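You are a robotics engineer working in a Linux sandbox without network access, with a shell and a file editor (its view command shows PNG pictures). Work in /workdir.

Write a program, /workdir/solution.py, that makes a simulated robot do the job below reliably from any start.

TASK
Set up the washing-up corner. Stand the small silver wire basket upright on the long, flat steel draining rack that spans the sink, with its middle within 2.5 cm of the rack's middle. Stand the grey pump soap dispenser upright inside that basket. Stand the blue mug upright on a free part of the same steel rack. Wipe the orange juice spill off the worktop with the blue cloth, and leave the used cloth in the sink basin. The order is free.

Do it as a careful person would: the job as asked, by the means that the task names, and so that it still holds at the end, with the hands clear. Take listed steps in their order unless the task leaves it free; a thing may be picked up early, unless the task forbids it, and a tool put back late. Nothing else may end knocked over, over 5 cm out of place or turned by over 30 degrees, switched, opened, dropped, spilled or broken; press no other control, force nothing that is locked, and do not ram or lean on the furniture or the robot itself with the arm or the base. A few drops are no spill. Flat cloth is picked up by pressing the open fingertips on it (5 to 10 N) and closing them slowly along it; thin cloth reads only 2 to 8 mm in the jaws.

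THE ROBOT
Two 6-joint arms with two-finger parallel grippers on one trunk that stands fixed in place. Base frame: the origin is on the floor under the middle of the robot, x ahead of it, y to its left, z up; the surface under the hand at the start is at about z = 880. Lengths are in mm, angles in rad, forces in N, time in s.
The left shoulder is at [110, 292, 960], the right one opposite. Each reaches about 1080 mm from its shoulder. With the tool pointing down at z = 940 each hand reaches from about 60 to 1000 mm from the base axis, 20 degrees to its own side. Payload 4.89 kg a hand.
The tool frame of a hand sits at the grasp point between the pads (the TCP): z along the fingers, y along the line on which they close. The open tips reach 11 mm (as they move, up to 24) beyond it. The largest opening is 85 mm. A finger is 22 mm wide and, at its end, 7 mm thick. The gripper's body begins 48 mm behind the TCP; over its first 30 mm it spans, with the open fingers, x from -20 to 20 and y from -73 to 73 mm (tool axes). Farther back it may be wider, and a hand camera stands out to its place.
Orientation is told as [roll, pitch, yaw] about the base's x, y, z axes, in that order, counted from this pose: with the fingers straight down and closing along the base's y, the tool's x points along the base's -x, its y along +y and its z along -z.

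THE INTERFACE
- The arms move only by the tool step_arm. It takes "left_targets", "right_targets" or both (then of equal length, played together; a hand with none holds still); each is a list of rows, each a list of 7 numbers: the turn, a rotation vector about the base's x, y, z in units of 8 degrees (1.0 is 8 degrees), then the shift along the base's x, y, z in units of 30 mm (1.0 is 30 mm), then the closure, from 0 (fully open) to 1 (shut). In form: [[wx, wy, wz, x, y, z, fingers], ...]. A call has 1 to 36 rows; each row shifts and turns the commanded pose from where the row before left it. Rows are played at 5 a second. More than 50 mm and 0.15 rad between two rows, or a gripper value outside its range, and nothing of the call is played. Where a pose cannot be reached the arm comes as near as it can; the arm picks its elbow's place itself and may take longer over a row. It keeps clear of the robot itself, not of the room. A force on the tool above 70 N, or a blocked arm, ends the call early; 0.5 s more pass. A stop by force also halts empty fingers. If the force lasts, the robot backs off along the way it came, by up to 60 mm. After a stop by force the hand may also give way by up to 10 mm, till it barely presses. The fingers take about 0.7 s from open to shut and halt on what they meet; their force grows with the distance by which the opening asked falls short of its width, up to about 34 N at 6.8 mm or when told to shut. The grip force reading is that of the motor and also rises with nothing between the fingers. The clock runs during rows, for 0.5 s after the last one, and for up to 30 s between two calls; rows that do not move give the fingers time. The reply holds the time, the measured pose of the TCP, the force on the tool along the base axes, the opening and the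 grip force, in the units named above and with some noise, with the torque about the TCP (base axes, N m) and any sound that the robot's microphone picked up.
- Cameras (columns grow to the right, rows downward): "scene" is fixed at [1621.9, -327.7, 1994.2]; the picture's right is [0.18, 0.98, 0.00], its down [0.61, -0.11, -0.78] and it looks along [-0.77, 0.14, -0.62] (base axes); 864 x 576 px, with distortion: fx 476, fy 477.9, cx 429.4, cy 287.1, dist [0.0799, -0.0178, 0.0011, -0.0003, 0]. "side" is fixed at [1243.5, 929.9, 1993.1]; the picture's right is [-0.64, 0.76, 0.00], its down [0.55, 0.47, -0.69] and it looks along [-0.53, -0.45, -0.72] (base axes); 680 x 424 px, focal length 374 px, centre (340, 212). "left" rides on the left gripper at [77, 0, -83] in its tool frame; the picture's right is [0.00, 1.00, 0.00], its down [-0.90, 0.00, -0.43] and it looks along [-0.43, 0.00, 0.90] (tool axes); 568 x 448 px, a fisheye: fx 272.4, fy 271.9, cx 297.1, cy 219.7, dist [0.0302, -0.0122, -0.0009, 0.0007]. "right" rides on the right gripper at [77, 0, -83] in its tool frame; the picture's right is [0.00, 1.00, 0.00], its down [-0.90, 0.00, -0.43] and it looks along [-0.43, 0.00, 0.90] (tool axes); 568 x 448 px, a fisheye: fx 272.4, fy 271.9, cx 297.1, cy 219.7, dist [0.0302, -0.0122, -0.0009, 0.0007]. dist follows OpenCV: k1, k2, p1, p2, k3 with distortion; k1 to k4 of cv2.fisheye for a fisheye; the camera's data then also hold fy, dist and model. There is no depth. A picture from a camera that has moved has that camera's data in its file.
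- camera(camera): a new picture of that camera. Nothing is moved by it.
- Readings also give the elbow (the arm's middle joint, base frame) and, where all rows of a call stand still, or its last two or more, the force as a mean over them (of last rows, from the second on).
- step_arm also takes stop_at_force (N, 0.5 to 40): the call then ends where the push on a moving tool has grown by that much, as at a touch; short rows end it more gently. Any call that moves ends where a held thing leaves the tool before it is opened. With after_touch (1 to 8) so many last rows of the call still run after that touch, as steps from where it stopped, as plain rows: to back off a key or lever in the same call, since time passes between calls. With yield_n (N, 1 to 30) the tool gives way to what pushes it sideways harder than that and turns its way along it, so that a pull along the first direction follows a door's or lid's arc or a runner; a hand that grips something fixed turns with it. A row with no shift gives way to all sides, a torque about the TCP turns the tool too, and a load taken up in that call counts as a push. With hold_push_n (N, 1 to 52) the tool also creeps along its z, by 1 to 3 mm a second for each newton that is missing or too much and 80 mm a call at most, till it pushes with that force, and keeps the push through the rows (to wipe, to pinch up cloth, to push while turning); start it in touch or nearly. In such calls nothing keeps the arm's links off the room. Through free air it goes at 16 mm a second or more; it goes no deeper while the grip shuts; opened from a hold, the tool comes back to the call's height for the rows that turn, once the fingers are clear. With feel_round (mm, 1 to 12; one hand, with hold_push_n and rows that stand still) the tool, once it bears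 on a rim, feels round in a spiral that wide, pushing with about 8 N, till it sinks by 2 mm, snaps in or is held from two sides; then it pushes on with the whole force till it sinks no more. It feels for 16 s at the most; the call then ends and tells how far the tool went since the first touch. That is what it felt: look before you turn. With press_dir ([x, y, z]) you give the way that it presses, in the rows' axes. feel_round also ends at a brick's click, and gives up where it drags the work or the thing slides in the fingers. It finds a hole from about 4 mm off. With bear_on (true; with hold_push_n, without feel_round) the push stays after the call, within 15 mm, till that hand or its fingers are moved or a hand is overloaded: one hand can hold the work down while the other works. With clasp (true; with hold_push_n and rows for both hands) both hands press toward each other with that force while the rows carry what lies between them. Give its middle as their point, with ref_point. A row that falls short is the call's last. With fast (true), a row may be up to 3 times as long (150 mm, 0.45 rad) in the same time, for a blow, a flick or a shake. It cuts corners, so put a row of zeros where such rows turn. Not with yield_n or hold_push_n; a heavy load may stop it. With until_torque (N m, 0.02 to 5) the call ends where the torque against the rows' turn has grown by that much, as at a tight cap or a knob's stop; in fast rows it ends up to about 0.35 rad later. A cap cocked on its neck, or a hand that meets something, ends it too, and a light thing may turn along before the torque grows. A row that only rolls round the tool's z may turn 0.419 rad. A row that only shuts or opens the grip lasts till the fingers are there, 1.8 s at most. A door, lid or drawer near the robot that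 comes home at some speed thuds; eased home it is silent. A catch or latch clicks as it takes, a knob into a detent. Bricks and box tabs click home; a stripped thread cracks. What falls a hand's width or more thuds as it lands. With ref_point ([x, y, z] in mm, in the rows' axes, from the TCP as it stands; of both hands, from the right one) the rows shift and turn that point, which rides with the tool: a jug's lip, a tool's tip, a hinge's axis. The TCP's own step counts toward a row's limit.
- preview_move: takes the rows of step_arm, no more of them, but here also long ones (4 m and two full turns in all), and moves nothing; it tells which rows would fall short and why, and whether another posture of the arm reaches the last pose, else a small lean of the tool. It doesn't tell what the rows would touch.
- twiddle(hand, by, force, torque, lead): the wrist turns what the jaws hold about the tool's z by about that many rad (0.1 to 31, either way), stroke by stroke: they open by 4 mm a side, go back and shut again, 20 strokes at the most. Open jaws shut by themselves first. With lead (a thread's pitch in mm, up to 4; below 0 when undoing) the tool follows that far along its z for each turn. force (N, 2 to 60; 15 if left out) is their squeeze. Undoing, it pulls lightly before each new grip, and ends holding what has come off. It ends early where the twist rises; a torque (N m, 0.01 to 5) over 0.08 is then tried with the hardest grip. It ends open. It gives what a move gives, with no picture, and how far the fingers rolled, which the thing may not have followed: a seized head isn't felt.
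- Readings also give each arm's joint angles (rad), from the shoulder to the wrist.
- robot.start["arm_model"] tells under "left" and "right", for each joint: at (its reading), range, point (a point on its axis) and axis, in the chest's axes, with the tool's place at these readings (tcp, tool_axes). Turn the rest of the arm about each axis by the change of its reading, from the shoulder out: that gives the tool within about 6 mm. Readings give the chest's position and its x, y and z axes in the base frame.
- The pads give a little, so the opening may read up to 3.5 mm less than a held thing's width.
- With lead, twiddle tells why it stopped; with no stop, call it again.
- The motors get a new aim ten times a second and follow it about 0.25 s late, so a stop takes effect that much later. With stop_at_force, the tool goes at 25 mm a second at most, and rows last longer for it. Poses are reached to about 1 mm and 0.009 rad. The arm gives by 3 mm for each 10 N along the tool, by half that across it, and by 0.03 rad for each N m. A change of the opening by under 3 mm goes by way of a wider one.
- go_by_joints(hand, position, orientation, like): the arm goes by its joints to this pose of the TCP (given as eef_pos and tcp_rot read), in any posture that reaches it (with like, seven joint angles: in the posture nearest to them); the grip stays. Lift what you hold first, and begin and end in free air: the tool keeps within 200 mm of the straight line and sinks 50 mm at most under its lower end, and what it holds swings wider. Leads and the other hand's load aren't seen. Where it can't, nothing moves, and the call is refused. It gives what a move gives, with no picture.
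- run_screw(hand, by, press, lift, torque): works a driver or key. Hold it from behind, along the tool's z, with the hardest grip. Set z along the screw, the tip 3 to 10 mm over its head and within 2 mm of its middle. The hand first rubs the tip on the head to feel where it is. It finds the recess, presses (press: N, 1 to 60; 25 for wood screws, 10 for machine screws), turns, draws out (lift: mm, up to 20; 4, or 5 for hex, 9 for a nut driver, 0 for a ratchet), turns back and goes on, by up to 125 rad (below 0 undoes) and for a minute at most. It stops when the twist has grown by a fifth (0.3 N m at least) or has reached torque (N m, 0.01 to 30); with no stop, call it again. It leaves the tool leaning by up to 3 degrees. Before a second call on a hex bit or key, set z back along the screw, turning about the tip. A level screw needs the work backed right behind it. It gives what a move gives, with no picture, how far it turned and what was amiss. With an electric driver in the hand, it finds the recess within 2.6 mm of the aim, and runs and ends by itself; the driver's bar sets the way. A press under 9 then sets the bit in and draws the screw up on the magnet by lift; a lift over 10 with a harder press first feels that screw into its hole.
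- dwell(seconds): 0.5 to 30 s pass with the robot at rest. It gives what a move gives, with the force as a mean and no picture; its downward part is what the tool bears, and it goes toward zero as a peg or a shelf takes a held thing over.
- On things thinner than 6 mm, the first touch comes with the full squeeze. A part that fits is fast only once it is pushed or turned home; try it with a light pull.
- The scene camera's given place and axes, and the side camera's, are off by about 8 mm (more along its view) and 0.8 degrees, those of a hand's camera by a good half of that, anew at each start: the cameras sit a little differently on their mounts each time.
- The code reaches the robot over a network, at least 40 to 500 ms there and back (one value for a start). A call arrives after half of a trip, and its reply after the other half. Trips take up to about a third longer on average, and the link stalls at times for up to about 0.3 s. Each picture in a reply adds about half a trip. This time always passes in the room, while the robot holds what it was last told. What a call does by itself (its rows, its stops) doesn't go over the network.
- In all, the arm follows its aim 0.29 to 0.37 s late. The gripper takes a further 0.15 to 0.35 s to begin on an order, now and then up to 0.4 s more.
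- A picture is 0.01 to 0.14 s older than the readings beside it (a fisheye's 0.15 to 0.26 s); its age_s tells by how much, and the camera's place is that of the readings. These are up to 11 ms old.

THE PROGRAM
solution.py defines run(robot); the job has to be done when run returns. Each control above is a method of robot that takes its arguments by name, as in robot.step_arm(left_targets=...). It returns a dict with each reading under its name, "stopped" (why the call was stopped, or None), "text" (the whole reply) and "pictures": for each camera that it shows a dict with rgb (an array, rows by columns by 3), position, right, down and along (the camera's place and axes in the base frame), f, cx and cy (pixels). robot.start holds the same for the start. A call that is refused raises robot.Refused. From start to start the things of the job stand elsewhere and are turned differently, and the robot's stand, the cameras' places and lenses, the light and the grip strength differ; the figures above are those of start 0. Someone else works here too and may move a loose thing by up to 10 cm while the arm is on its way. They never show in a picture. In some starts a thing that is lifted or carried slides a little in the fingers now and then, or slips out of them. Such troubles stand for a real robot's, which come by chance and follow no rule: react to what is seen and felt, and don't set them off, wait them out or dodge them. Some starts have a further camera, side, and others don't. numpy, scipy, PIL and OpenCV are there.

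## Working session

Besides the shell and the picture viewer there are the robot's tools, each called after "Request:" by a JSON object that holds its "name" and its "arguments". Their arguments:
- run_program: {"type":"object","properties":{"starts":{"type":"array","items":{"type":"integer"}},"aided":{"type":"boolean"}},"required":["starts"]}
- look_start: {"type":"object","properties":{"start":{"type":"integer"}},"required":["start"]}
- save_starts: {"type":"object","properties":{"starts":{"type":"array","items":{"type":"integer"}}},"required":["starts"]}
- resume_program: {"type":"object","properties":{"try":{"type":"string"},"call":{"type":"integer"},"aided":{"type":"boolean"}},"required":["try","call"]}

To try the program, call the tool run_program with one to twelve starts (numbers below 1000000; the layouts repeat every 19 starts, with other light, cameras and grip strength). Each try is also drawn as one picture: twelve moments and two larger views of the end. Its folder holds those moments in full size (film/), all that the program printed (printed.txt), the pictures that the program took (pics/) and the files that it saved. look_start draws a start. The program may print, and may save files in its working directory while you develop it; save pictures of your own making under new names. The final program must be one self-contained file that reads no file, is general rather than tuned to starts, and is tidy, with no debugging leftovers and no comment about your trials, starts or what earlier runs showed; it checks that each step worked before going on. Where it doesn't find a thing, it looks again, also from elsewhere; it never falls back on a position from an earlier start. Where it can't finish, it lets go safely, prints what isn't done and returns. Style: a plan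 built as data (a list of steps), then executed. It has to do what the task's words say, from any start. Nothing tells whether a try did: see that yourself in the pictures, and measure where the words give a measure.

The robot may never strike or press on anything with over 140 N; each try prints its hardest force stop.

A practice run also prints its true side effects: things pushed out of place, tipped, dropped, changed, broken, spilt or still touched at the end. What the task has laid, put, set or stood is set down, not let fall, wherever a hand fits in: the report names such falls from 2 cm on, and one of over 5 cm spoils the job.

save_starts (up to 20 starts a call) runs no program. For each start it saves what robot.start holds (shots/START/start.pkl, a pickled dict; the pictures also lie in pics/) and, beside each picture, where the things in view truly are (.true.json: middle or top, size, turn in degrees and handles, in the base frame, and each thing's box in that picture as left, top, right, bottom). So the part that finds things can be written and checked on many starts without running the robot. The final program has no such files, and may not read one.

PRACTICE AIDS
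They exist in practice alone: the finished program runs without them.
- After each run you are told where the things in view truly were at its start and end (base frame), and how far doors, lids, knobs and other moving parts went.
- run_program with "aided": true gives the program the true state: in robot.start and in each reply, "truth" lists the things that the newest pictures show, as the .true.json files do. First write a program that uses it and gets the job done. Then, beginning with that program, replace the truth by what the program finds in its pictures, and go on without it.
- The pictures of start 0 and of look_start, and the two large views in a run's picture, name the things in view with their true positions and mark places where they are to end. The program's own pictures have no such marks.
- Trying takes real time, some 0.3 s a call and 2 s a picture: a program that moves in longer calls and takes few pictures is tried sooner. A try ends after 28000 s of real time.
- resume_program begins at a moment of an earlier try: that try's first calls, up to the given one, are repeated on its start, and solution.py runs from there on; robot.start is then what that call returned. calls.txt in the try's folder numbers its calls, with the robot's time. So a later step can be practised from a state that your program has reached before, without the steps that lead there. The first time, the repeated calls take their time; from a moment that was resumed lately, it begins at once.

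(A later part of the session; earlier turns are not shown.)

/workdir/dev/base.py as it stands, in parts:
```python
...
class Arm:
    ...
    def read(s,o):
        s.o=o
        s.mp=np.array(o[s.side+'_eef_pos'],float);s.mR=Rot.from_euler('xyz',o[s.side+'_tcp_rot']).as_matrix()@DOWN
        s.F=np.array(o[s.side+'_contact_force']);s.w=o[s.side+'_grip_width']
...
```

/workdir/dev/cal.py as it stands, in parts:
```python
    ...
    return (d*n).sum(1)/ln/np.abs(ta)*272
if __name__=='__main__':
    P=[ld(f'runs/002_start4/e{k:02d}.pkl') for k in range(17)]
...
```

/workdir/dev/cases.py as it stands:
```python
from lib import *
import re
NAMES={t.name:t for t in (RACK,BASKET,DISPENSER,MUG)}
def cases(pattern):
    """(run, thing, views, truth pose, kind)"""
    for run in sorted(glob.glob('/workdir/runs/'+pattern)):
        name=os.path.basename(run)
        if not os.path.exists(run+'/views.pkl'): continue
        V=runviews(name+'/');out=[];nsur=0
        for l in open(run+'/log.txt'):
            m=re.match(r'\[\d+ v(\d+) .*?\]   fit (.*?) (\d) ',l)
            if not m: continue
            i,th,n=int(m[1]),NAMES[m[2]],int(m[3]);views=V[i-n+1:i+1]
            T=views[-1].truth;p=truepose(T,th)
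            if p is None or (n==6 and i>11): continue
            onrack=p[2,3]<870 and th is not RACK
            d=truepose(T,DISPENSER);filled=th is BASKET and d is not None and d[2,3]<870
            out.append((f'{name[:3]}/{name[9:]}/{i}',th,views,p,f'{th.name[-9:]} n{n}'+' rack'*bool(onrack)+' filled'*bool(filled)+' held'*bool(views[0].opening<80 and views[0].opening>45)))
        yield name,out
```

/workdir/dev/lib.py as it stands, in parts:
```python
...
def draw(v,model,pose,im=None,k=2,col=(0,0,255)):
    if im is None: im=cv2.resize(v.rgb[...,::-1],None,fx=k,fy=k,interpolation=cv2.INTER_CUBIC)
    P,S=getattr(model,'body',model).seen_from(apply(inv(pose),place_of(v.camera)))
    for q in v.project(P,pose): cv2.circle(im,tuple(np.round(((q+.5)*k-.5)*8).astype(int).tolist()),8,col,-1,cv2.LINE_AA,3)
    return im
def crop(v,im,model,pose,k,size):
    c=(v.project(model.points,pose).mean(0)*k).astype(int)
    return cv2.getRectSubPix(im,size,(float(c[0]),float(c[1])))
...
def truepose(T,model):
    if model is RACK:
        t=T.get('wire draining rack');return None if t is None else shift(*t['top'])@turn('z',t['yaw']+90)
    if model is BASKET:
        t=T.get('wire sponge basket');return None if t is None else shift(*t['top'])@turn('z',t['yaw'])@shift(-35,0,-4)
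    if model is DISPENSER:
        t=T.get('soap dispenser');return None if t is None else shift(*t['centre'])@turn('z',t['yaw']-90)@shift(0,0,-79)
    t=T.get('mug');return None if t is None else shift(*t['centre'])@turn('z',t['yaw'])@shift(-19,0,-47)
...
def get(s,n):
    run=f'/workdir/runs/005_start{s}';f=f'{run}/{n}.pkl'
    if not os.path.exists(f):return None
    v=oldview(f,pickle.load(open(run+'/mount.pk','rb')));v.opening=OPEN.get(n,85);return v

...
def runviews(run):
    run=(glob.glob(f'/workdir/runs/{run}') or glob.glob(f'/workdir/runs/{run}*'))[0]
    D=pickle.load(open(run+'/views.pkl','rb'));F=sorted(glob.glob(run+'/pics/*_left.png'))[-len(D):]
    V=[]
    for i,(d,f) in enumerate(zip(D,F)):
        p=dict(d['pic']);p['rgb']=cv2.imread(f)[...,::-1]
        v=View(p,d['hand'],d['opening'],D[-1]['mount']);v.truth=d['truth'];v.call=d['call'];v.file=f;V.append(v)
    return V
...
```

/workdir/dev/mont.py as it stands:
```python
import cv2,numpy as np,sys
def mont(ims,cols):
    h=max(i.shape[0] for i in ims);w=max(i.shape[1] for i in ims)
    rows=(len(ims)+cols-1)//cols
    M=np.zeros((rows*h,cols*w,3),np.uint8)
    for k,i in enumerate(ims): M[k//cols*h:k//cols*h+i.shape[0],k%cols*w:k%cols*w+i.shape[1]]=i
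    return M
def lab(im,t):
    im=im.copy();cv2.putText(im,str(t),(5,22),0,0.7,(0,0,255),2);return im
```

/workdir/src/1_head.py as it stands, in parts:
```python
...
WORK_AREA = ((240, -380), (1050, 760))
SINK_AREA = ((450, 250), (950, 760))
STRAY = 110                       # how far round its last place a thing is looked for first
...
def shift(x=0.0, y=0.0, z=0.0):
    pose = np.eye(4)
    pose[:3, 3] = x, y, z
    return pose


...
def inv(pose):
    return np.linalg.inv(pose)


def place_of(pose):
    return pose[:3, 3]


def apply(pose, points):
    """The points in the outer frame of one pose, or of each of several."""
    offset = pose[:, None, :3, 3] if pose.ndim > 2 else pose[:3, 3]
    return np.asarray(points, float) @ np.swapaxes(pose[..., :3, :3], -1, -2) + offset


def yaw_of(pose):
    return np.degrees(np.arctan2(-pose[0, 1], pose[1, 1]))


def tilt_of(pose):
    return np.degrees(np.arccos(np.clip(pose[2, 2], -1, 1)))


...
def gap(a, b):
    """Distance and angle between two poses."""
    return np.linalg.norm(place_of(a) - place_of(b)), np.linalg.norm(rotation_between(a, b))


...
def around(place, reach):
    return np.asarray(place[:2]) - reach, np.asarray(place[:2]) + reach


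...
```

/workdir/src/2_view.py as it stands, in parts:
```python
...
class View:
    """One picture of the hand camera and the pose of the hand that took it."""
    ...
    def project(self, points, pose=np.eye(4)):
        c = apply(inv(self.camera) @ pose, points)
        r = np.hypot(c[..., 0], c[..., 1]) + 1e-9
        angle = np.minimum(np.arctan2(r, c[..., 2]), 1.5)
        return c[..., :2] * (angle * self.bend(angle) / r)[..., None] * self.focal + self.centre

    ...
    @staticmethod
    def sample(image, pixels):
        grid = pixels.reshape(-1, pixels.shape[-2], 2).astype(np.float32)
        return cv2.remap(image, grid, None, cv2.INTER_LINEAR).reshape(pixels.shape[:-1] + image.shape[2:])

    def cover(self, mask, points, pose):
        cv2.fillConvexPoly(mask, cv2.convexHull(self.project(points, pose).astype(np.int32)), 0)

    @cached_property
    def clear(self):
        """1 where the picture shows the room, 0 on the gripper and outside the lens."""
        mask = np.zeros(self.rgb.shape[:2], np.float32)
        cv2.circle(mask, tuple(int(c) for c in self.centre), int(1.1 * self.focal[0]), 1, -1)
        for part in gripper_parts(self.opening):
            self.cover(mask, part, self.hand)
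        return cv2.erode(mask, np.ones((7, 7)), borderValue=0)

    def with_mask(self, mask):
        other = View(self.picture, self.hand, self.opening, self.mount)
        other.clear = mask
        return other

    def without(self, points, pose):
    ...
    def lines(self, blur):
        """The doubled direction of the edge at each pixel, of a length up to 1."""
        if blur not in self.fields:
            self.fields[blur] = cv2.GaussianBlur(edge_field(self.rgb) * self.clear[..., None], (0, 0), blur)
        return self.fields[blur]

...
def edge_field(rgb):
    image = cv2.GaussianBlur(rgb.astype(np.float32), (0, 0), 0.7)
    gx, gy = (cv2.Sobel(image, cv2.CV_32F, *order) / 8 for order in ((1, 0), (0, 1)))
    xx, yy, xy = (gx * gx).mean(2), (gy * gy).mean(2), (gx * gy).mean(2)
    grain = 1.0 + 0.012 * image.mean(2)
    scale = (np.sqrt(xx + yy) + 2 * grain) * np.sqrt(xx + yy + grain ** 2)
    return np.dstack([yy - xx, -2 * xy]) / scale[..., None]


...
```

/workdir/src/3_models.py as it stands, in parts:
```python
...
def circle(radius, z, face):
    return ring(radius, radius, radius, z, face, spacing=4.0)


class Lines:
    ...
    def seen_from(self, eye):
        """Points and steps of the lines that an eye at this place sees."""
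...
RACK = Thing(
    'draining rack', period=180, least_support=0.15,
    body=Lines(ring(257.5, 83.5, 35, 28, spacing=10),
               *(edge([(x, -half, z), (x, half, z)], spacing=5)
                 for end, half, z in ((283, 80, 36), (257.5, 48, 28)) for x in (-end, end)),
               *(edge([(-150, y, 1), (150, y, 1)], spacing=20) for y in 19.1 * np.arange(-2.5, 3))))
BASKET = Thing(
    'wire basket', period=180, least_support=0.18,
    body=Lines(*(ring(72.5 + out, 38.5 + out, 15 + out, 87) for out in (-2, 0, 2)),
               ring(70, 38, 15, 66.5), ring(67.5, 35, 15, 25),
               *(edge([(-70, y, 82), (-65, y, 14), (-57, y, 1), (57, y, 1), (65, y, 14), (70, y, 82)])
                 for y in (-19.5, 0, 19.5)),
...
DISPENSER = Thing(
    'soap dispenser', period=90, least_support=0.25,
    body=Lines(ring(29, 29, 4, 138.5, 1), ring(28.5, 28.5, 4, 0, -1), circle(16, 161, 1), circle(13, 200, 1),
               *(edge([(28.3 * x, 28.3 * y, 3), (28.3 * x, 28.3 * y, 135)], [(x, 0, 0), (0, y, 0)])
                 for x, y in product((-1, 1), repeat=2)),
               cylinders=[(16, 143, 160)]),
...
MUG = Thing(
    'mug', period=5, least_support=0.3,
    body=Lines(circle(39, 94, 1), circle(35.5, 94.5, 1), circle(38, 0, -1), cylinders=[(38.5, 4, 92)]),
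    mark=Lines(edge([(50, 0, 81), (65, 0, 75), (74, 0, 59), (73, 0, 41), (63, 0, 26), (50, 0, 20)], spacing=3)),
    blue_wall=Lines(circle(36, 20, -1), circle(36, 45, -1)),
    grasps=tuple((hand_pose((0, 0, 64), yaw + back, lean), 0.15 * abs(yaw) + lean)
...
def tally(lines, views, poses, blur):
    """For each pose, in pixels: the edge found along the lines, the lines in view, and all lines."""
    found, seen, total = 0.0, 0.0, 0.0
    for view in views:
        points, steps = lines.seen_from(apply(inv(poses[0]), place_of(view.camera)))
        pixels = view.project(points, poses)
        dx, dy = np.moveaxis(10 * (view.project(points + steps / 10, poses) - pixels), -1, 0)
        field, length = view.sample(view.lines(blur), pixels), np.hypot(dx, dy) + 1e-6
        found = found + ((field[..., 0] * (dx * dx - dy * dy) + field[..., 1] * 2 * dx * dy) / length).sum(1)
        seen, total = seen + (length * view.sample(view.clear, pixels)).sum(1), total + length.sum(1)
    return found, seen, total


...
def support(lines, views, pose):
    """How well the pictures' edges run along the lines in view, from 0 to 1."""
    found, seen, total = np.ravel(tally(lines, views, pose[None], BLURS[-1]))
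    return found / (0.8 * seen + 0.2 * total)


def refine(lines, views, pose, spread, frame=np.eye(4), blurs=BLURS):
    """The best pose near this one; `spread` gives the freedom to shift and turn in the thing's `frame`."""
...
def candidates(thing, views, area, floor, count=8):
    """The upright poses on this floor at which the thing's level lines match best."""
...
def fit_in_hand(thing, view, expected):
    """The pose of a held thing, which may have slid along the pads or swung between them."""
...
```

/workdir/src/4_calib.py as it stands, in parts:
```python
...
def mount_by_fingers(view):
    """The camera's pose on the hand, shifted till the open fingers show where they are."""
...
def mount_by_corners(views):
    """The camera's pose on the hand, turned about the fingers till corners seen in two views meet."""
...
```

```bash
cd /workdir/dev; cat > c6.py <<'E'
from lib import *
ims=[]
for run,I in (('017_start104',(1,2,3,4,8,9,21)),('017_start1033',(1,2,3,4,32,33,34))):
    V=runviews(run);row=[];row2=[]
    for i in I:
        v=V[i];p=truepose(V[5].truth,BASKET);k=3 if i not in (21,34) else 1.3
        a=cv2.resize(v.rgb[...,::-1],None,fx=k,fy=k,interpolation=cv2.INTER_CUBIC)
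        a=(255*(a/255.)**3).astype(np.uint8)
        f=np.linalg.norm(v.lines(0.7),axis=-1);b=cv2.cvtColor(cv2.resize((f*255).clip(0,255).astype(np.uint8),None,fx=k,fy=k),cv2.COLOR_GRAY2BGR)
        b=draw(v,BASKET,p,im=b,k=k)
        row.append(lab(crop(v,a,BASKET,p,k,(260,260)),f'{i} {support(BASKET.body,[v],p):.2f}'));row2.append(crop(v,b,BASKET,p,k,(260,260)))
    ims+= [np.hstack(row),np.hstack(row2)]
cv2.imwrite('/workdir/v/c1.png',np.vstack(ims))
E
python c6.py
```

```text
(no output)
```

View /workdir/v/c1.png

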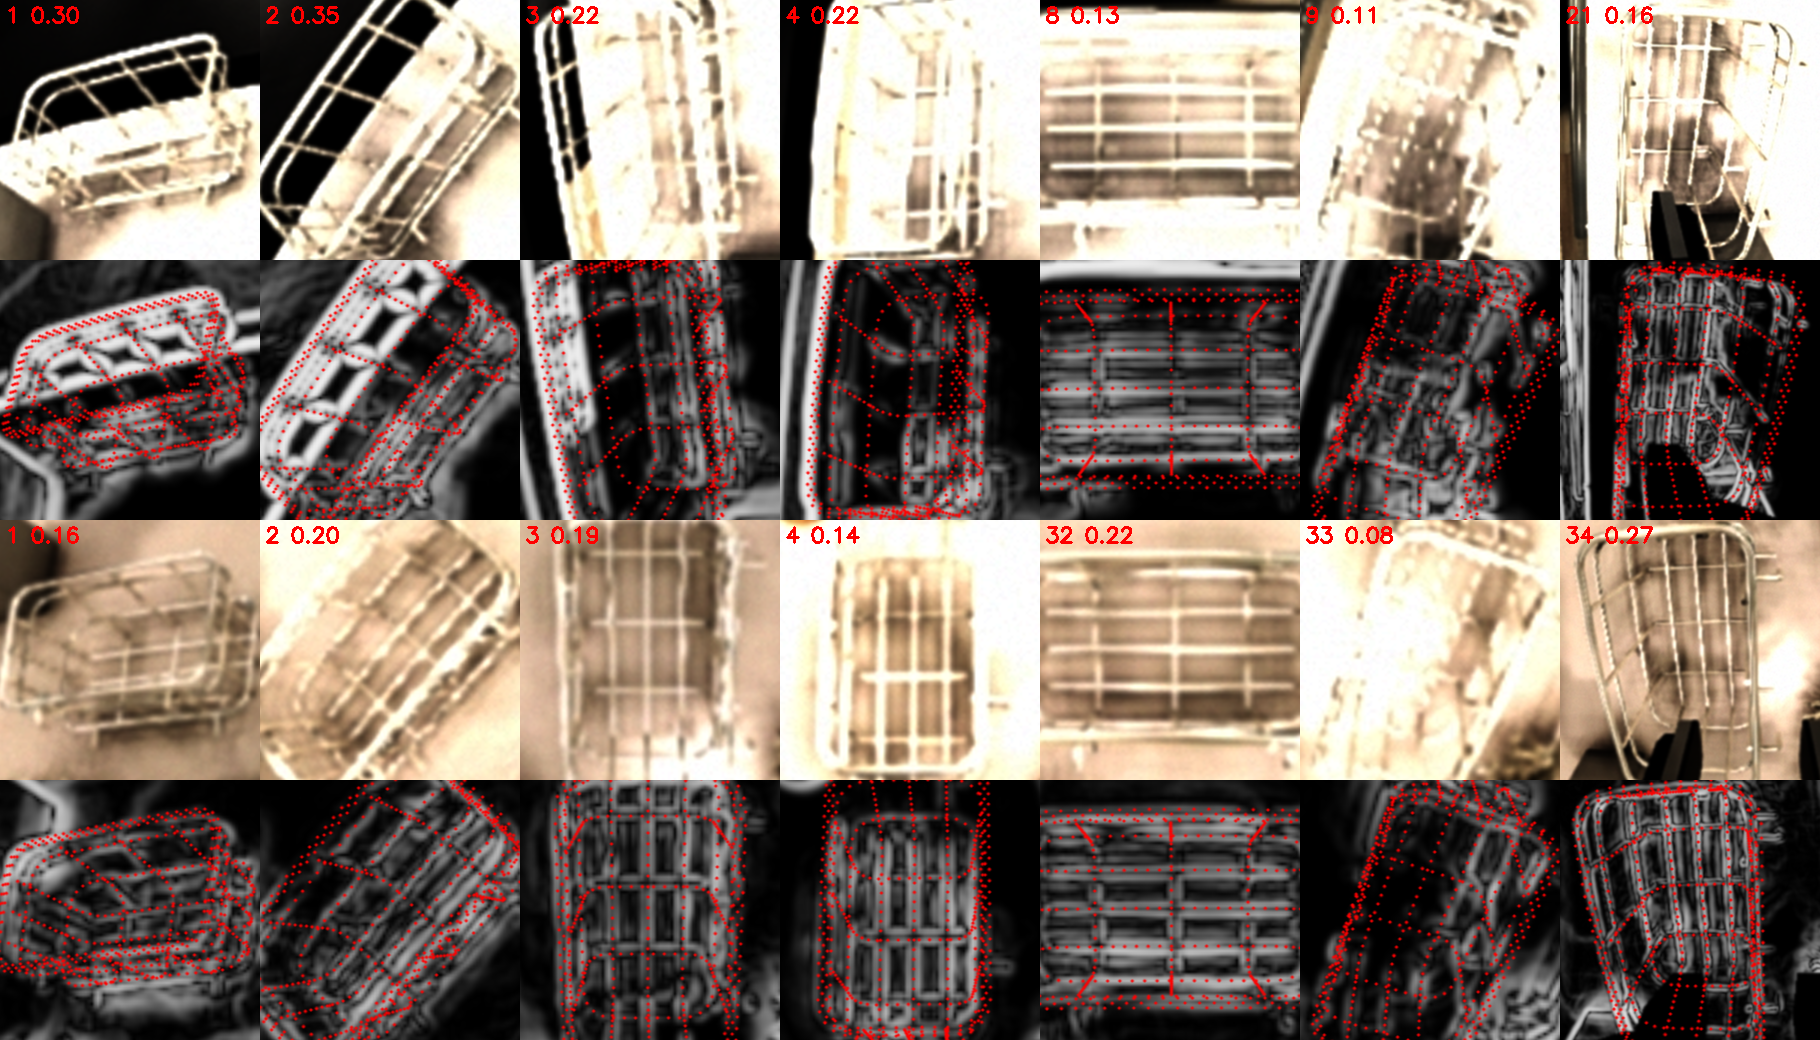

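```bash
cd /workdir/dev; cat > c7.py <<'E'
from lib import *
np.set_printoptions(precision=2)
B=[0,30,60,100,140,180,210,225,240,248,253,256]
print(B)
for run in sorted(glob.glob('/workdir/runs/017*')):
    V=runviews(os.path.basename(run)+'/')[:8];G=[];L=[]
    for v in V:
        image = cv2.GaussianBlur(v.rgb.astype(np.float32), (0, 0), 0.7)
        gx, gy = (cv2.Sobel(image, cv2.CV_32F, *order) / 8 for order in ((1, 0), (0, 1)))
        g=np.sqrt((gx*gx+gy*gy).mean(2));m=np.zeros(g.shape,np.uint8);cv2.circle(m,(297,220),280,1,-1)
        G.append(g[m>0]);L.append(image.mean(2)[m>0])
    G=np.concatenate(G);L=np.concatenate(L)
    print(run[23:].ljust(5),np.array([np.percentile(G[(L>=a)&(L<b)],25) if ((L>=a)&(L<b)).sum()>3000 else np.nan for a,b in zip(B,B[1:])]))
E
python c7.py
```

```text
[0, 30, 60, 100, 140, 180, 210, 225, 240, 248, 253, 256]
1022  [0.37 0.4  1.06 3.04 1.93 1.37 0.49 0.45 0.43 0.37 0.14]
1032  [0.32 0.68 1.57 1.7  0.62 0.61 2.03 2.57  nan  nan  nan]
1033  [0.46 0.44 0.87 3.64 2.09 1.83 1.06 0.53 0.37 0.36 0.16]
104   [0.51 0.46 0.78 2.38 3.32 2.62 2.55 1.97 1.15 0.79 0.14]
1045  [0.43 0.43 0.97 3.54 2.28 2.03 0.84 0.65 0.48 0.48 0.14]
1048  [0.37 0.42 0.99 2.58 1.92 0.94 0.4  0.42 0.56 0.24 0.17]
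1051  [0.5  0.47 0.69 2.45 3.15 2.21 1.93 1.61 0.83 0.37 0.15]
1055  [0.32 0.66 2.07 1.56 0.66 0.55 0.86 1.52 1.02  nan  nan]
1063  [0.38 0.43 0.77 2.06 2.12 1.51 0.79 0.57 0.57 0.6  0.14]
15    [0.49 0.44 0.8  3.71 3.   2.12 2.11 1.56 1.   0.64 0.14]
```

```bash
cd /workdir/dev; cat > d1.py <<'E'
import sys,lib
from cases import *
cv2.setNumThreads(1)
def make(grain_of,pre=lambda im:im):
    def edge_field(rgb):
        image = cv2.GaussianBlur(pre(rgb.astype(np.float32)), (0, 0), 0.7)
        gx, gy = (cv2.Sobel(image, cv2.CV_32F, *order) / 8 for order in ((1, 0), (0, 1)))
        xx, yy, xy = (gx * gx).mean(2), (gy * gy).mean(2), (gx * gy).mean(2)
        grain = grain_of(image.mean(2),np.sqrt(xx+yy)).astype(np.float32)
        scale = (np.sqrt(xx + yy) + 2 * grain) * np.sqrt(xx + yy + grain ** 2)
        return np.dstack([yy - xx, -2 * xy]) / scale[..., None]
    return edge_field
VAR={'0':make(lambda L,g:1+.012*L),
 '1':make(lambda L,g:np.interp(L,(0,170,250),(1,3,1))),
 '2':make(lambda L,g:.8+.004*L),
 '3':make(lambda L,g:.6+.4*cv2.GaussianBlur(np.minimum(g,8),(0,0),8)),
 '4':make(lambda L,g:np.interp(L,(0,150,250),(1,2,.7))),
}
def tally2(lines, views, poses, blur):
    found, seen, total = 0.0, 0.0, 0.0
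    for view in views:
        if not hasattr(view,'lit'): view.lit=view.clear*cv2.GaussianBlur(cv2.dilate((view.rgb.min(2)<251).astype(np.float32),np.ones((3,3))),(0,0),1)
        points, steps = lines.seen_from(apply(inv(poses[0]), place_of(view.camera)))
        pixels = view.project(points, poses)
        dx, dy = np.moveaxis(10 * (view.project(points + steps / 10, poses) - pixels), -1, 0)
        field, length = view.sample(view.lines(blur), pixels), np.hypot(dx, dy) + 1e-6
        found = found + ((field[..., 0] * (dx * dx - dy * dy) + field[..., 1] * 2 * dx * dy) / length).sum(1)
        seen, total = seen + (length * view.sample(view.lit, pixels)).sum(1), total + length.sum(1)
    return found, seen, total
def load():
    if os.path.exists('/tmp/cases.pk'): return pickle.load(open('/tmp/cases.pk','rb'))
    out=[];keys={t:k for k,t in NAMES.items()}
    for name,C in list(cases('017_*'))+list(cases('010_start5[03]')):
        cnt={}
        for tag,th,views,p,kind in C:
            if tilt_of(p)>1 or 'held' in kind and th is not BASKET: continue
            cnt[kind]=cnt.get(kind,0)+1
            hard=th is BASKET and name[9:] in('104','1033') and 'rack' not in kind
            if cnt[kind]>(5 if hard else 1): continue
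            out.append((tag,keys[th],[(v.picture,v.hand,v.opening,v.mount) for v in views],p,kind))
    pickle.dump(out,open('/tmp/cases.pk','wb'));return out
def one(th,views,p):
    n=len(views);area=(SINK_AREA if th is RACK else WORK_AREA) if n==6 else around(place_of(p),STRAY)
    spin = 0 if th.period < 10 else min(4, 300 / np.abs(th.points[:, :2]).max())
    R=[]
    for rough in [p]+candidates(th,views,area,p[2,3],8):
        q=refine(th.body,views,rough,(4,4,0,0,0,spin));dy=abs((yaw_of(q)-yaw_of(p)+th.period/2)%th.period-th.period/2)
        R.append((support(th.body,views,q),gap(q,p)[0]+(dy if th.period>10 else 0)))
    best=max(R[1:])
    return R[0][0],R[0][1],max([s for s,e in R if 7<e<=40],default=0),max([s for s,e in R if e>40],default=0),best[1]
if __name__=='__main__':
    C=load();names=sys.argv[1].split(',')
    for var in sys.argv[2:]:
        lib.edge_field=VAR.get(var[0],lib.edge_field)
        if var.endswith('u'): lib.tally=tally2
        R=[(tag,kind,*one(NAMES[n],[View(*v) for v in vs],p)) for tag,n,vs,p,kind in C if any(k in n for k in names)]
        pickle.dump(R,open(f'/tmp/res_{sys.argv[1]}_{var}.pk','wb'))
E
cat > d2.py <<'E'
import pickle,sys,numpy as np
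for var in sys.argv[2:]:
    R=pickle.load(open(f'/tmp/res_{sys.argv[1]}_{var}.pk','rb'));print('==',var,'wrong:',[(r[0][4:],r[1][-6:],round(r[6])) for r in R if r[6]>6])
    for k in sorted({r[1] for r in R}):
        a=np.array([r[2:] for r in R if r[1]==k]);print('  %-28s %2d true %.2f/%.2f err %.1f near %.2f far %.2f/%.2f  ratio %.2f'%(k,len(a),a[:,0].min(),np.median(a[:,0]),a[:,1].max(),(a[:,2]/a[:,0]).max(),np.median(a[:,3]),a[:,3].max(),(a[:,0]/np.maximum(a[:,3],.01)).min()))
E
export OMP_NUM_THREADS=1; python -c "import d1;print(len(d1.load()))"; time (python d1.py basket 0 0u & python d1.py basket 1u 3u; wait); python d2.py basket 0 0u 1u 3u
```

```text
209
== 0 wrong: [('104/9', 'ket n2', 13), ('104/12', 'ket n2', 117), ('104/20', 'ket n2', 12), ('104/21', 'ket n1', 154), ('104/23', 'ket n2', 116), ('104/31', 'ket n2', 13), ('104/71', '1 held', 96), ('15/9', 'ket n2', 20)]
  re basket n1                 15 true 0.16/0.34 err 3.0 near 1.02 far 0.16/0.21  ratio 0.79
  re basket n1 held             2 true 0.09/0.15 err 5.9 near 0.00 far 0.16/0.16  ratio 0.57
  re basket n1 rack held       11 true 0.15/0.23 err 2.8 near 0.55 far 0.13/0.16  ratio 1.42
  re basket n2                 16 true 0.12/0.21 err 16.6 near 1.07 far 0.14/0.16  ratio 0.82
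  re basket n2 rack            11 true 0.25/0.27 err 4.1 near 0.71 far 0.15/0.21  ratio 1.45
  re basket n2 rack filled     11 true 0.21/0.24 err 2.5 near 0.55 far 0.14/0.16  ratio 1.62
  re basket n2 rack filled held 11 true 0.21/0.27 err 2.8 near 0.62 far 0.18/0.22  ratio 1.12
  re basket n6                 12 true 0.17/0.25 err 3.0 near 0.58 far 0.14/0.15  ratio 1.27
== 0u wrong: [('104/9', 'ket n2', 13), ('104/12', 'ket n2', 117), ('104/20', 'ket n2', 11), ('104/21', 'ket n1', 154), ('104/23', 'ket n2', 116), ('104/31', 'ket n2', 13), ('104/71', '1 held', 96), ('15/9', 'ket n2', 145)]
  re basket n1                 15 true 0.20/0.34 err 2.9 near 1.10 far 0.17/0.22  ratio 0.90
  re basket n1 held             2 true 0.12/0.18 err 12.5 near 1.00 far 0.22/0.23  ratio 0.51
  re basket n1 rack held       11 true 0.16/0.23 err 2.8 near 0.55 far 0.13/0.16  ratio 1.42
  re basket n2                 16 true 0.16/0.21 err 16.9 near 1.04 far 0.15/0.20  ratio 0.94
  re basket n2 rack            11 true 0.26/0.29 err 4.0 near 0.71 far 0.15/0.21  ratio 1.56
  re basket n2 rack filled     11 true 0.21/0.24 err 2.7 near 0.55 far 0.15/0.20  ratio 1.20
  re basket n2 rack filled held 11 true 0.21/0.27 err 2.9 near 0.62 far 0.18/0.22  ratio 1.11
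  re basket n6                 12 true 0.18/0.27 err 3.0 near 0.59 far 0.14/0.18  ratio 1.32
== 1u wrong: [('104/9', 'ket n2', 152), ('104/12', 'ket n2', 14), ('104/20', 'ket n2', 11), ('104/23', 'ket n2', 14), ('104/31', 'ket n2', 12), ('104/71', '1 held', 116)]
  re basket n1                 15 true 0.34/0.42 err 2.7 near 0.86 far 0.20/0.26  ratio 1.30
  re basket n1 held             2 true 0.16/0.25 err 5.0 near 0.00 far 0.25/0.26  ratio 0.68
  re basket n1 rack held       11 true 0.21/0.26 err 4.5 near 0.47 far 0.15/0.19  ratio 1.29
  re basket n2                 16 true 0.25/0.31 err 14.1 near 1.00 far 0.17/0.28  ratio 0.92
  re basket n2 rack            11 true 0.29/0.34 err 2.8 near 0.72 far 0.18/0.21  ratio 1.62
  re basket n2 rack filled     11 true 0.23/0.27 err 2.8 near 0.58 far 0.16/0.18  ratio 1.55
  re basket n2 rack filled held 11 true 0.23/0.30 err 2.5 near 0.65 far 0.19/0.23  ratio 1.15
  re basket n6                 12 true 0.28/0.34 err 2.9 near 0.59 far 0.15/0.19  ratio 1.78
== 3u wrong: [('104/9', 'ket n2', 154), ('104/12', 'ket n2', 18), ('104/20', 'ket n2', 11), ('104/23', 'ket n2', 16), ('104/31', 'ket n2', 12), ('104/71', '1 held', 107), ('15/9', 'ket n2', 145)]
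  re basket n1                 15 true 0.28/0.38 err 2.7 near 0.95 far 0.19/0.26  ratio 1.07
  re basket n1 held             2 true 0.13/0.20 err 5.3 near 0.00 far 0.23/0.23  ratio 0.57
  re basket n1 rack held       11 true 0.19/0.24 err 2.8 near 0.57 far 0.13/0.17  ratio 1.29
  re basket n2                 16 true 0.20/0.26 err 17.5 near 1.00 far 0.16/0.25  ratio 0.88
  re basket n2 rack            11 true 0.27/0.30 err 3.6 near 0.72 far 0.17/0.20  ratio 1.62
  re basket n2 rack filled     11 true 0.22/0.24 err 2.7 near 0.57 far 0.15/0.22  ratio 1.12
  re basket n2 rack filled held 11 true 0.21/0.27 err 2.8 near 0.64 far 0.18/0.22  ratio 1.13
  re basket n6                 12 true 0.23/0.30 err 2.9 near 0.60 far 0.15/0.18  ratio 1.53
real	4m54.231s
user	9m7.179s
sys	0m23.366s
```

```bash
cd /workdir/dev; export OMP_NUM_THREADS=1; time (python d1.py basket 4u 2u & python d1.py rack,mug,soap 0 1u; wait); python d2.py basket 4u 2u; python d2.py rack,mug,soap 0 1u; grep -h "fit mug" ../runs/017_start1032/log.txt ../runs/009_start3[47]/log.txt | cut -c1-110 | head -24
```

```text
== 4u wrong: [('104/9', 'ket n2', 152), ('104/12', 'ket n2', 14), ('104/20', 'ket n2', 10), ('104/23', 'ket n2', 14), ('104/31', 'ket n2', 14), ('104/71', '1 held', 116)]
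  re basket n1                 15 true 0.39/0.46 err 2.8 near 0.85 far 0.21/0.27  ratio 1.67
  re basket n1 held             2 true 0.17/0.27 err 5.0 near 0.00 far 0.26/0.27  ratio 0.68
  re basket n1 rack held       11 true 0.24/0.29 err 2.8 near 0.49 far 0.15/0.21  ratio 1.36
  re basket n2                 16 true 0.28/0.35 err 13.9 near 1.00 far 0.19/0.31  ratio 0.92
  re basket n2 rack            11 true 0.33/0.37 err 2.8 near 0.58 far 0.19/0.23  ratio 1.61
  re basket n2 rack filled     11 true 0.26/0.29 err 2.8 near 0.58 far 0.17/0.20  ratio 1.54
  re basket n2 rack filled held 11 true 0.26/0.32 err 2.7 near 0.65 far 0.21/0.26  ratio 1.15
  re basket n6                 12 true 0.32/0.37 err 2.8 near 0.59 far 0.17/0.21  ratio 1.77
== 2u wrong: [('104/9', 'ket n2', 154), ('104/12', 'ket n2', 15), ('104/20', 'ket n2', 11), ('104/23', 'ket n2', 16), ('104/31', 'ket n2', 13), ('104/71', '1 held', 97), ('15/9', 'ket n2', 144)]
  re basket n1                 15 true 0.29/0.44 err 2.7 near 0.98 far 0.19/0.26  ratio 1.19
  re basket n1 held             2 true 0.15/0.23 err 5.4 near 0.00 far 0.26/0.28  ratio 0.52
  re basket n1 rack held       11 true 0.22/0.29 err 2.8 near 0.56 far 0.14/0.20  ratio 1.38
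  re basket n2                 16 true 0.22/0.30 err 17.5 near 1.00 far 0.19/0.26  ratio 0.92
  re basket n2 rack            11 true 0.32/0.35 err 3.6 near 0.72 far 0.21/0.24  ratio 1.44
  re basket n2 rack filled     11 true 0.26/0.29 err 2.8 near 0.58 far 0.17/0.25  ratio 1.16
  re basket n2 rack filled held 11 true 0.26/0.32 err 3.2 near 0.62 far 0.21/0.26  ratio 1.12
  re basket n6                 12 true 0.26/0.35 err 2.9 near 0.59 far 0.17/0.19  ratio 1.50
== 0 wrong: [('1051/19', 'ser n1', 7)]
  dispenser n1                 12 true 0.42/0.47 err 6.1 near 0.39 far 0.25/0.33  ratio 1.40
  dispenser n2                 12 true 0.30/0.35 err 5.5 near 0.75 far 0.18/0.22  ratio 1.55
  dispenser n2 rack            11 true 0.28/0.31 err 1.8 near 0.41 far 0.14/0.16  ratio 1.94
  dispenser n6                 12 true 0.33/0.35 err 1.5 near 0.00 far 0.20/0.23  ratio 1.48
  mug n1                       12 true 0.44/0.47 err 2.5 near 0.29 far 0.29/0.38  ratio 1.20
  mug n1 rack                   1 true 0.50/0.50 err 1.3 near 0.42 far 0.21/0.21  ratio 2.38
  mug n2                       12 true 0.47/0.52 err 2.6 near 0.43 far 0.29/0.31  ratio 1.70
  mug n2 rack                  12 true 0.48/0.54 err 2.3 near 0.00 far 0.19/0.22  ratio 2.36
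  mug n6                       12 true 0.39/0.50 err 3.2 near 0.00 far 0.26/0.29  ratio 1.46
  ning rack n2                 12 true 0.39/0.44 err 1.7 near 0.92 far 0.34/0.43  ratio 1.18
  ning rack n6                 12 true 0.19/0.23 err 5.1 near 0.92 far 0.14/0.26  ratio 1.23
== 1u wrong: []
  dispenser n1                 12 true 0.47/0.54 err 5.7 near 0.39 far 0.29/0.52  ratio 1.06
  dispenser n2                 12 true 0.33/0.40 err 5.2 near 0.73 far 0.19/0.22  ratio 1.72
  dispenser n2 rack            11 true 0.30/0.32 err 1.8 near 0.41 far 0.14/0.18  ratio 1.84
  dispenser n6                 12 true 0.34/0.39 err 1.0 near 0.00 far 0.20/0.23  ratio 1.56
  mug n1                       12 true 0.46/0.52 err 2.5 near 0.31 far 0.30/0.39  ratio 1.34
  mug n1 rack                   1 true 0.51/0.51 err 1.3 near 0.42 far 0.22/0.22  ratio 2.33
  mug n2                       12 true 0.48/0.56 err 2.6 near 0.43 far 0.30/0.31  ratio 1.80
  mug n2 rack                  12 true 0.51/0.58 err 2.3 near 0.00 far 0.21/0.23  ratio 2.43
  mug n6                       12 true 0.40/0.56 err 3.1 near 0.00 far 0.30/0.36  ratio 1.49
  ning rack n2                 12 true 0.43/0.52 err 1.9 near 0.93 far 0.40/0.45  ratio 1.18
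  ning rack n6                 12 true 0.26/0.33 err 4.5 near 0.94 far 0.24/0.27  ratio 1.28
[22 v5 t31 r66]   fit mug 6 [769.5 319.5 880. ] y-0 t0.0 ERR [-0.5 -1.5  0. ] 90 0.56
[124 v28 t221 r396]   fit mug 2 [769.2 319.6 880. ] y-85 t0.0 ERR [-0.8 -1.4  0. ] 5 0.54
[130 v29 t234 r412]   fit mug 1 [785.4 219.6 880. ] y-0 t0.0 ERR [ 0.7 -2.4  0. ] 89 0.59
[140 v31 t245 r429]   fit mug 2 [784.4 221.  880. ] y-0 t0.0 ERR [-0.2 -1.   0. ] 89 0.56
[146 v32 t259 r450]   fit mug 1 [785.7 220.9 880. ] y-85 t0.0 ERR [ 1.  -1.1  0. ] 4 0.51
[148 v33 t261 r455]   fit mug 1 [785.6 220.  880. ] y-85 t0.0 ERR [ 1. -2.  0.] 4 0.46
[174 v38 t302 r533]   fit mug 2 [521.5 545.  849. ] y-50 t0.0 ERR [ 0.7 -1.4 -1. ] 4 0.56
[232 v49 t424 r1615]   fit mug 2 [520.1 545.2 849. ] y-55 t0.0 ERR [-0.7 -1.2 -1. ] -1 0.50
[23 v5 t32 r116]   fit mug 6 [770.1 319.2 880. ] y-0 t0.0 ERR [ 0.1 -1.8  0. ] 90 0.51
[126 v28 t238 r488]   fit mug 2 [769.6 319.5 880. ] y-85 t0.0 ERR [-0.4 -1.5  0. ] 5 0.54
[132 v29 t251 r504]   fit mug 1 [761.1 227.  880. ] y-0 t0.0 ERR [-0.2 -3.   0. ] 91 0.58
[142 v31 t263 r524]   fit mug 2 [761.2 228.5 880. ] y-0 t0.0 ERR [-0.2 -1.5  0. ] 91 0.51
[148 v32 t277 r544]   fit mug 1 [761.8 228.1 880. ] y-90 t0.0 ERR [ 0.4 -1.9  0. ] 1 0.50
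[150 v33 t279 r549]   fit mug 1 [761.5 228.  880. ] y-90 t0.0 ERR [ 0.2 -2.   0. ] 1 0.50
[176 v38 t320 r636]   fit mug 2 [519.9 543.5 849. ] y-50 t0.0 ERR [ 0.9 -1.2 -1. ] 1 0.52
[235 v49 t450 r1679]   fit mug 2 [519.6 542.2 849. ] y-50 t0.0 ERR [ 0.5 -2.6 -1. ] 1 0.49
[22 v5 t33 r118]   fit mug 6 [865.8 282.1 880. ] y-0 t0.0 ERR [-0.2 -2.8  0. ] 84 0.49
[128 v28 t245 r463]   fit mug 2 [866.9 282.7 880. ] y-45 t0.0 ERR [ 0.9 -2.2  0. ] 39 0.55
[134 v29 t260 r486]   fit mug 1 [869.2 379.2 880. ] y-0 t0.0 ERR [ 0.8 -0.6  0. ] 82 0.55
[146 v31 t273 r506]   fit mug 2 [868.2 379.2 880. ] y-0 t0.0 ERR [-0.2 -0.6  0. ] 82 0.51
[152 v32 t287 r526]   fit mug 1 [868.9 378.8 880. ] y-80 t0.0 ERR [ 0.5 -1.   0. ] 2 0.47
[154 v33 t289 r534]   fit mug 1 [868.7 378.8 880. ] y-80 t0.0 ERR [ 0.4 -1.   0. ] 2 0.44
[176 v37 t323 r598]   fit mug 2 [867.3 381.  880. ] y-0 t0.0 ERR [-0.4 -2.8  0. ] 80 0.51
[182 v38 t342 r624]   fit mug 1 [867.3 382.3 880. ] y-75 t0.0 ERR [-0.4 -1.4  0. ] 5 0.45
real	5m50.778s
user	10m31.723s
sys	0m16.256s
```

```bash
cd /workdir; python - <<'E'
p='src/2_view.py';s=open(p).read()
s=s.replace('''def edge_field(rgb):
    image =''','''def edge_field(rgb):
    """Doubled edge directions; faint edges count for more near white, where the camera flattens them."""
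    image =''')
s=s.replace("    grain = 1.0 + 0.012 * image.mean(2)\n","    grain = np.interp(image.mean(2), (0, 150, 250), (1, 2, 0.7)).astype(np.float32)\n")
s=s.replace('''    def with_mask(self, mask):''','''    @cached_property
    def legible(self):
        """Like `clear`, but also 0 in glare."""
        shaded = cv2.dilate((self.rgb.min(2) < 251).astype(np.float32), np.ones((3, 3)))
        return self.clear * cv2.GaussianBlur(shaded, (0, 0), 1)

    def with_mask(self, mask):''')
open(p,'w').write(s)
p='src/3_models.py';s=open(p).read()
old="(length * view.sample(view.clear, pixels)).sum(1), total"
assert old in s;s=s.replace(old,"(length * view.sample(view.legible, pixels)).sum(1), total");open(p,'w').write(s)
E
cd dev; cat > d3.py <<'E'
from cases import *
cv2.setNumThreads(1)
R={}
for run in sorted(glob.glob('/workdir/runs/017*'))+sorted(glob.glob('/workdir/runs/010_start5[04]')):
    name=os.path.basename(run);V=runviews(name+'/')
    p=V[0].picture;C=shift(*p['position']);C[:3,:3]=Rotation.from_matrix(np.transpose([p[k] for k in ('right','down','along')])).as_matrix()
    v0=View(p,V[0].hand,V[0].opening,inv(V[0].hand)@C);m=mount_by_fingers(v0)
    m=mount_by_corners([View(v.picture,v.hand,v.opening,m) for v in V[:6]]);print(name[4:],'mount change %.1f mm %.2f deg'%gap(m,V[0].mount),end='; ',flush=True)
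    for l in open(run+'/log.txt'):
        g=re.match(r'\[\d+ v(\d+) .*?\]   hand (.*?) \[',l)
        if not g: continue
        v,th=V[int(g[1])],NAMES[g[2]];t=truepose(v.truth,th);T=v.truth[{BASKET:'wire sponge basket',DISPENSER:'soap dispenser',MUG:'mug'}[th]]
        if T['tilt']>6: continue
        if abs((yaw_of(t)-yaw_of(v.hand)+180)%360-180)>400: continue
        q=fit_in_hand(th,v,t@shift(2,2,2));R.setdefault(th.name,[]).append((support(th.body,[v],q),gap(q,t)[0],tilt_of(q)-T['tilt']))
    for th,i in ((BASKET,3),(DISPENSER,0),(MUG,5),(BASKET,7),(DISPENSER,6),(MUG,2)):
        v=View(V[i].picture,V[i].hand,85,V[i].mount);q=fit_in_hand(th,v,v.hand@inv(th.grasps[0][0]));R.setdefault(th.name+' absent',[]).append((support(th.body,[v],q),0,0))
print()
for k,a in R.items():
    a=np.array(a);print(k,len(a),'support %.2f %.2f %.2f'%tuple(np.percentile(a[:,0],(0,50,100))),'err',np.sort(a[:,1])[-4:],'tilt',np.sort(abs(a[:,2]))[-3:])
E
export OMP_NUM_THREADS=1; time (python d1.py rack,mug,soap 4u & python d3.py; wait); python d2.py rack,mug,soap 4u
```

```text
start1022 mount change 0.1 mm 0.03 deg; == 4u wrong: []
  dispenser n1                 12 true 0.52/0.59 err 5.6 near 0.39 far 0.34/0.54  ratio 1.09
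  dispenser n2                 12 true 0.38/0.45 err 5.1 near 0.71 far 0.21/0.25  ratio 1.77
  dispenser n2 rack            11 true 0.34/0.36 err 1.9 near 0.40 far 0.15/0.20  ratio 1.88
  dispenser n6                 12 true 0.38/0.43 err 1.1 near 0.00 far 0.20/0.25  ratio 1.63
  mug n1                       12 true 0.51/0.59 err 2.5 near 0.31 far 0.33/0.42  ratio 1.41
  mug n1 rack                   1 true 0.57/0.57 err 1.3 near 0.43 far 0.23/0.23  ratio 2.47
  mug n2                       12 true 0.53/0.62 err 2.3 near 0.33 far 0.31/0.33  ratio 1.84
  mug n2 rack                  12 true 0.56/0.63 err 2.4 near 0.00 far 0.22/0.25  ratio 2.46
  mug n6                       12 true 0.44/0.61 err 3.1 near 0.00 far 0.35/0.40  ratio 1.46
  ning rack n2                 12 true 0.49/0.56 err 2.0 near 0.93 far 0.43/0.47  ratio 1.17
  ning rack n6                 12 true 0.31/0.37 err 4.5 near 0.94 far 0.27/0.32  ratio 1.26Traceback (most recent call last):
  File "/workdir/dev/d3.py", line 13, in <module>
    if T['tilt']>6: continue
       ~^^^^^^^^
KeyError: 'tilt'

real	2m47.774s
user	2m46.242s
sys	0m2.476s
```

```bash
cd /workdir/dev; export OMP_NUM_THREADS=1; sed -i "s/T\['tilt'\]/T.get('tilt',0)/g" d3.py; time python d3.py
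```

```text
start1022 mount change 0.1 mm 0.03 deg; start1032 mount change 0.1 mm 0.01 deg; start1033 mount change 0.2 mm 0.01 deg; start104 mount change 0.3 mm 0.02 deg; start1045 mount change 0.3 mm 0.02 deg; start1048 mount change 0.2 mm 0.01 deg; start1051 mount change 0.4 mm 0.03 deg; start1055 mount change 0.1 mm 0.00 deg; start1063 mount change 0.1 mm 0.04 deg; start15 mount change 0.1 mm 0.01 deg; start50 mount change 0.1 mm 0.02 deg; start54 mount change 0.1 mm 0.02 deg; 
wire basket 35 support 0.44 0.49 0.56 err [5.2 5.6 6.  6.5] tilt [2.9 2.9 3. ]
soap dispenser 41 support 0.32 0.43 0.57 err [5.3 5.5 7.  9.5] tilt [6.7 6.7 7.2]
mug 42 support 0.32 0.48 0.76 err [16.4 16.5 20.4 20.6] tilt [3.9 4.1 4.2]
wire basket absent 24 support 0.07 0.18 0.41 err [0. 0. 0. 0.] tilt [0. 0. 0.]
soap dispenser absent 24 support 0.19 0.33 0.53 err [0. 0. 0. 0.] tilt [0. 0. 0.]
mug absent 24 support 0.16 0.22 0.34 err [0. 0. 0. 0.] tilt [0. 0. 0.]
real	1m39.086s
user	1m37.:00s
sys	0m0.702s
```

```bash
cd /workdir; grep -h "hand mug\|hand soap" runs/017_*/log.txt | awk '{for(i=1;i<=NF;i++) if($i ~ /^0\.[0-9][0-9]$/) print $6, $i}' | sort | awk '{a[$1]=a[$1]" "$2} END{for(k in a) print k,a[k]}'; grep -H "hand mug" runs/017_start{104,1063,1033,15}/log.txt runs/010_start5[04]/log.txt | cut -c10-160; grep -A12 "SETBACK" runs/017_start1063/log.txt | grep -v "fit\|orient" | cut -c1-150
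```

```text
mug  0.43 0.50 0.51 0.52 0.52 0.52 0.52 0.52 0.52 0.53 0.53 0.54 0.54 0.54 0.54 0.55 0.55 0.56 0.56 0.56 0.56 0.57 0.57 0.58 0.60 0.60 0.62 0.70 0.72 0.73
soap  0.46 0.47 0.48 0.49 0.49 0.50 0.50 0.50 0.50 0.52 0.52 0.52 0.52 0.53 0.53 0.54 0.55 0.56 0.57 0.57 0.58 0.58 0.58 0.59 0.59 0.60 0.60 0.61 0.62 0.62 0.63 0.63 0.63 0.63 0.64 0.66
start104/log.txt:[429 v114 t764 r1387]   hand mug [771.2 319.2 961.2] y-85 t1.3 ERR [ 0.2 -1.8  2.2] 5 0.58 [2. 1.] w 78.5
start104/log.txt:[432 v115 t769 r1396]   hand mug [411.5 412.2 957.8] y-10 t0.7 ERR [ 0.6 -0.7  1.8] 8 0.55 [1.2 0.5] w 78.1
start104/log.txt:[434 v116 t772 r1402]   hand mug [523.8 548.4 960.6] y-10 t0.0 ERR [ 1.9 -0.5  1.6] 8 0.54 [0.2 0. ] w 78.1
start1063/log.txt:[193 v42 t379 r635]   hand mug [863.8 290.8 961.4] y-80 t1.1 ERR [ 0.5 -2.   2.4] 2 0.54 [2.1 1.2] w 77.0
start1063/log.txt:[196 v43 t384 r650]   hand mug [508.9 415.7 961.2] y-40 t0.2 ERR [ 1.  -1.   2.2] 2 0.52 [0.1 0. ] w 77.0
start1063/log.txt:[198 v44 t387 r660]   hand mug [620.9 546.7 957.3] y-40 t1.1 ERR [ 0.  -1.   3.3] 2 0.53 [3.5 1.1] w 77.0
start1033/log.txt:[226 v55 t457 r834]   hand mug [769.7 316.7 961.4] y-85 t1.2 ERR [ 0.7 -2.3  2.4] 5 0.56 [2.5 1.5] w 78.6
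start1033/log.txt:[229 v56 t462 r845]   hand mug [415.6 417.8 961.9] y-40 t0.4 ERR [ 1.  -0.7  1.9] 5 0.56 [0.2 0. ] w 78.6
start1033/log.txt:[231 v57 t466 r852]   hand mug [523.5 544.9 958.7] y-40 t0.0 ERR [ 1.  -0.5  2.7] 5 0.54 [0.1 0. ] w 78.6
start15/log.txt:[139 v31 t274 r475]   hand mug [769.4 317.7 962.8] y-90 t1.1 ERR [ 0.4 -2.3  1.8] -0 0.54 [2.8 1.3] w 78.7
start15/log.txt:[142 v32 t280 r485]   hand mug [409.8 415.2 960.7] y-40 t0.3 ERR [ 0.3 -1.   2.7] -0 0.57 [0.3 0.1] w 78.7
start15/log.txt:[144 v33 t283 r492]   hand mug [522.  547.4 959.5] y-40 t0.3 ERR [ 1.6 -0.9  1.5] -0 0.55 [0.2 0. ] w 78.7
start50/log.txt:[200 v42 t321 r523]   hand mug [849.6 390.1 960.8] y-135 t1.2 ERR [0.5 0.4 1.8] 3 0.44 [2.  1.2] w 78.0
start50/log.txt:[229 v47 t362 r586]   hand mug [853.4 394.2 961.5] y-140 t1.3 ERR [0.2 0.7 1.5] 3 0.46 [1.9 1.3] w 77.6
start50/log.txt:[232 v48 t367 r594]   hand mug [466.2 376.1 955.9] y-170 t1.6 ERR [-0.5 -0.2  2.9] 0 0.48 [3.2 1.3] w 77.3
start50/log.txt:[234 v49 t369 r599]   hand mug [573.1 504.5 960.2] y-170 t0.4 ERR [-0.6  0.2  2.2] 0 0.49 [1.3 0.2] w 77.3
start50/log.txt:[243 v50 t394 r644]   hand mug [854.4 395.  883.3] y-140 t1.2 ERR [-0.2 -0.2  2.3] -0 0.49 [3.9 0.9] w 77.3
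start50/log.txt:[269 v55 t432 r699]   hand mug [855.6 395.4 960.9] y-140 t1.1 ERR [0.1 0.2 0.9] -0 0.47 [2.4 1.2] w 77.0
start50/log.txt:[272 v56 t436 r711]   hand mug [411.8 415.4 958.7] y-180 t0.2 ERR [-0.1  0.   0.7] -1 0.47 [0.4 0.2] w 77.0
start50/log.txt:[274 v57 t439 r717]   hand mug [526.  544.9 955.1] y-180 t2.0 ERR [ 1.  -0.1  3.1] 0 0.48 [4.3 1.9] w 76.9
start50/log.txt:[276 v58 t440 r721]   hand mug [521.5 544.2 960.4] y-180 t0.2 ERR [-0.5  0.2  1.4] 0 0.49 [0.2 0.1] w 76.9
start54/log.txt:[212 v53 t378 r568]   hand mug [885.5 401.8 961.3] y-90 t1.4 ERR [ 1.2 -2.2  2.3] -2 0.47 [3.  1.1] w 77.8
start54/log.txt:[215 v54 t384 r578]   hand mug [410.  412.7 963.6] y-50 t2.3 ERR [-0.3 -0.4  6.6] -2 0.62 [3.5 2.6] w 77.8
start54/log.txt:[217 v55 t387 r584]   hand mug [522.9 545.9 956.5] y-50 t1.3 ERR [-0.4 -0.2  3.5] -2 0.58 [3.1 1.6] w 77.8
[95 v22 t196 r350] SETBACK pick the soap dispenser has slipped in the fingers
[95 v22 t196 r350] put_back
[96 v22 t199 r354] load 2.59
[96 v22 t199 r354] stand_where_it_hangs
[97 v22 t203 r360]    TEXT ["stopped in row 17 (left hand): the force on the tool changed by as much as was asked; the commanded pose now lies on the 
[98 v23 t203 r362]   hand soap dispenser [470.6  23.5 878.9] y-179 t1.8 ERR [ 0.6  1.5 -1.1] 1 0.50 [3.2 1. ] w 58.3
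[98 v23 t203 r362] release
[99 v23 t206 r365]   grip 85.0 85.0
[110 v25 t224 r387] HOLDS stand the soap dispenser in the basket False
[110 v25 t224 r387] pick
[111 v25 t224 r388] grasp soap dispenser [470.1  32.  997. ] y-90 t135.0 clear 350
--
[167 v37 t335 r566] SETBACK pick stopped in row 7 (left hand): the held thing left the tool; the commanded pose is now the measured one
[167 v37 t335 r566] put_back
[167 v37 t335 r566] release
[168 v37 t337 r568]   grip 85.0 84.8
[170 v37 t340 r572]    TEXT ['left hand out of reach, approached as far as the arm can: row 2 (row 2: joint 3 at its end (1 is at the shoulder); short
[174 v37 t343 r574]    TEXT ['left hand out of reach, approached as far as the arm can: row 1 (row 1: joint 3 at its end (1 is at the shoulder); short
[180 v39 t351 r590] HOLDS stand the mug on a free part of the rack False
[180 v39 t351 r590] pick
[181 v39 t351 r592] grasp mug [863.3 290.4 944. ] y-56 t180.0 clear 35
[182 v39 t354 r593]   grip 85.0 84.8
[183 v39 t356 r595]    TEXT ['left hand out of reach, approached as far as the arm can: row 2 (row 2: joint 3 at its end (1 is at the shoulder); short
```

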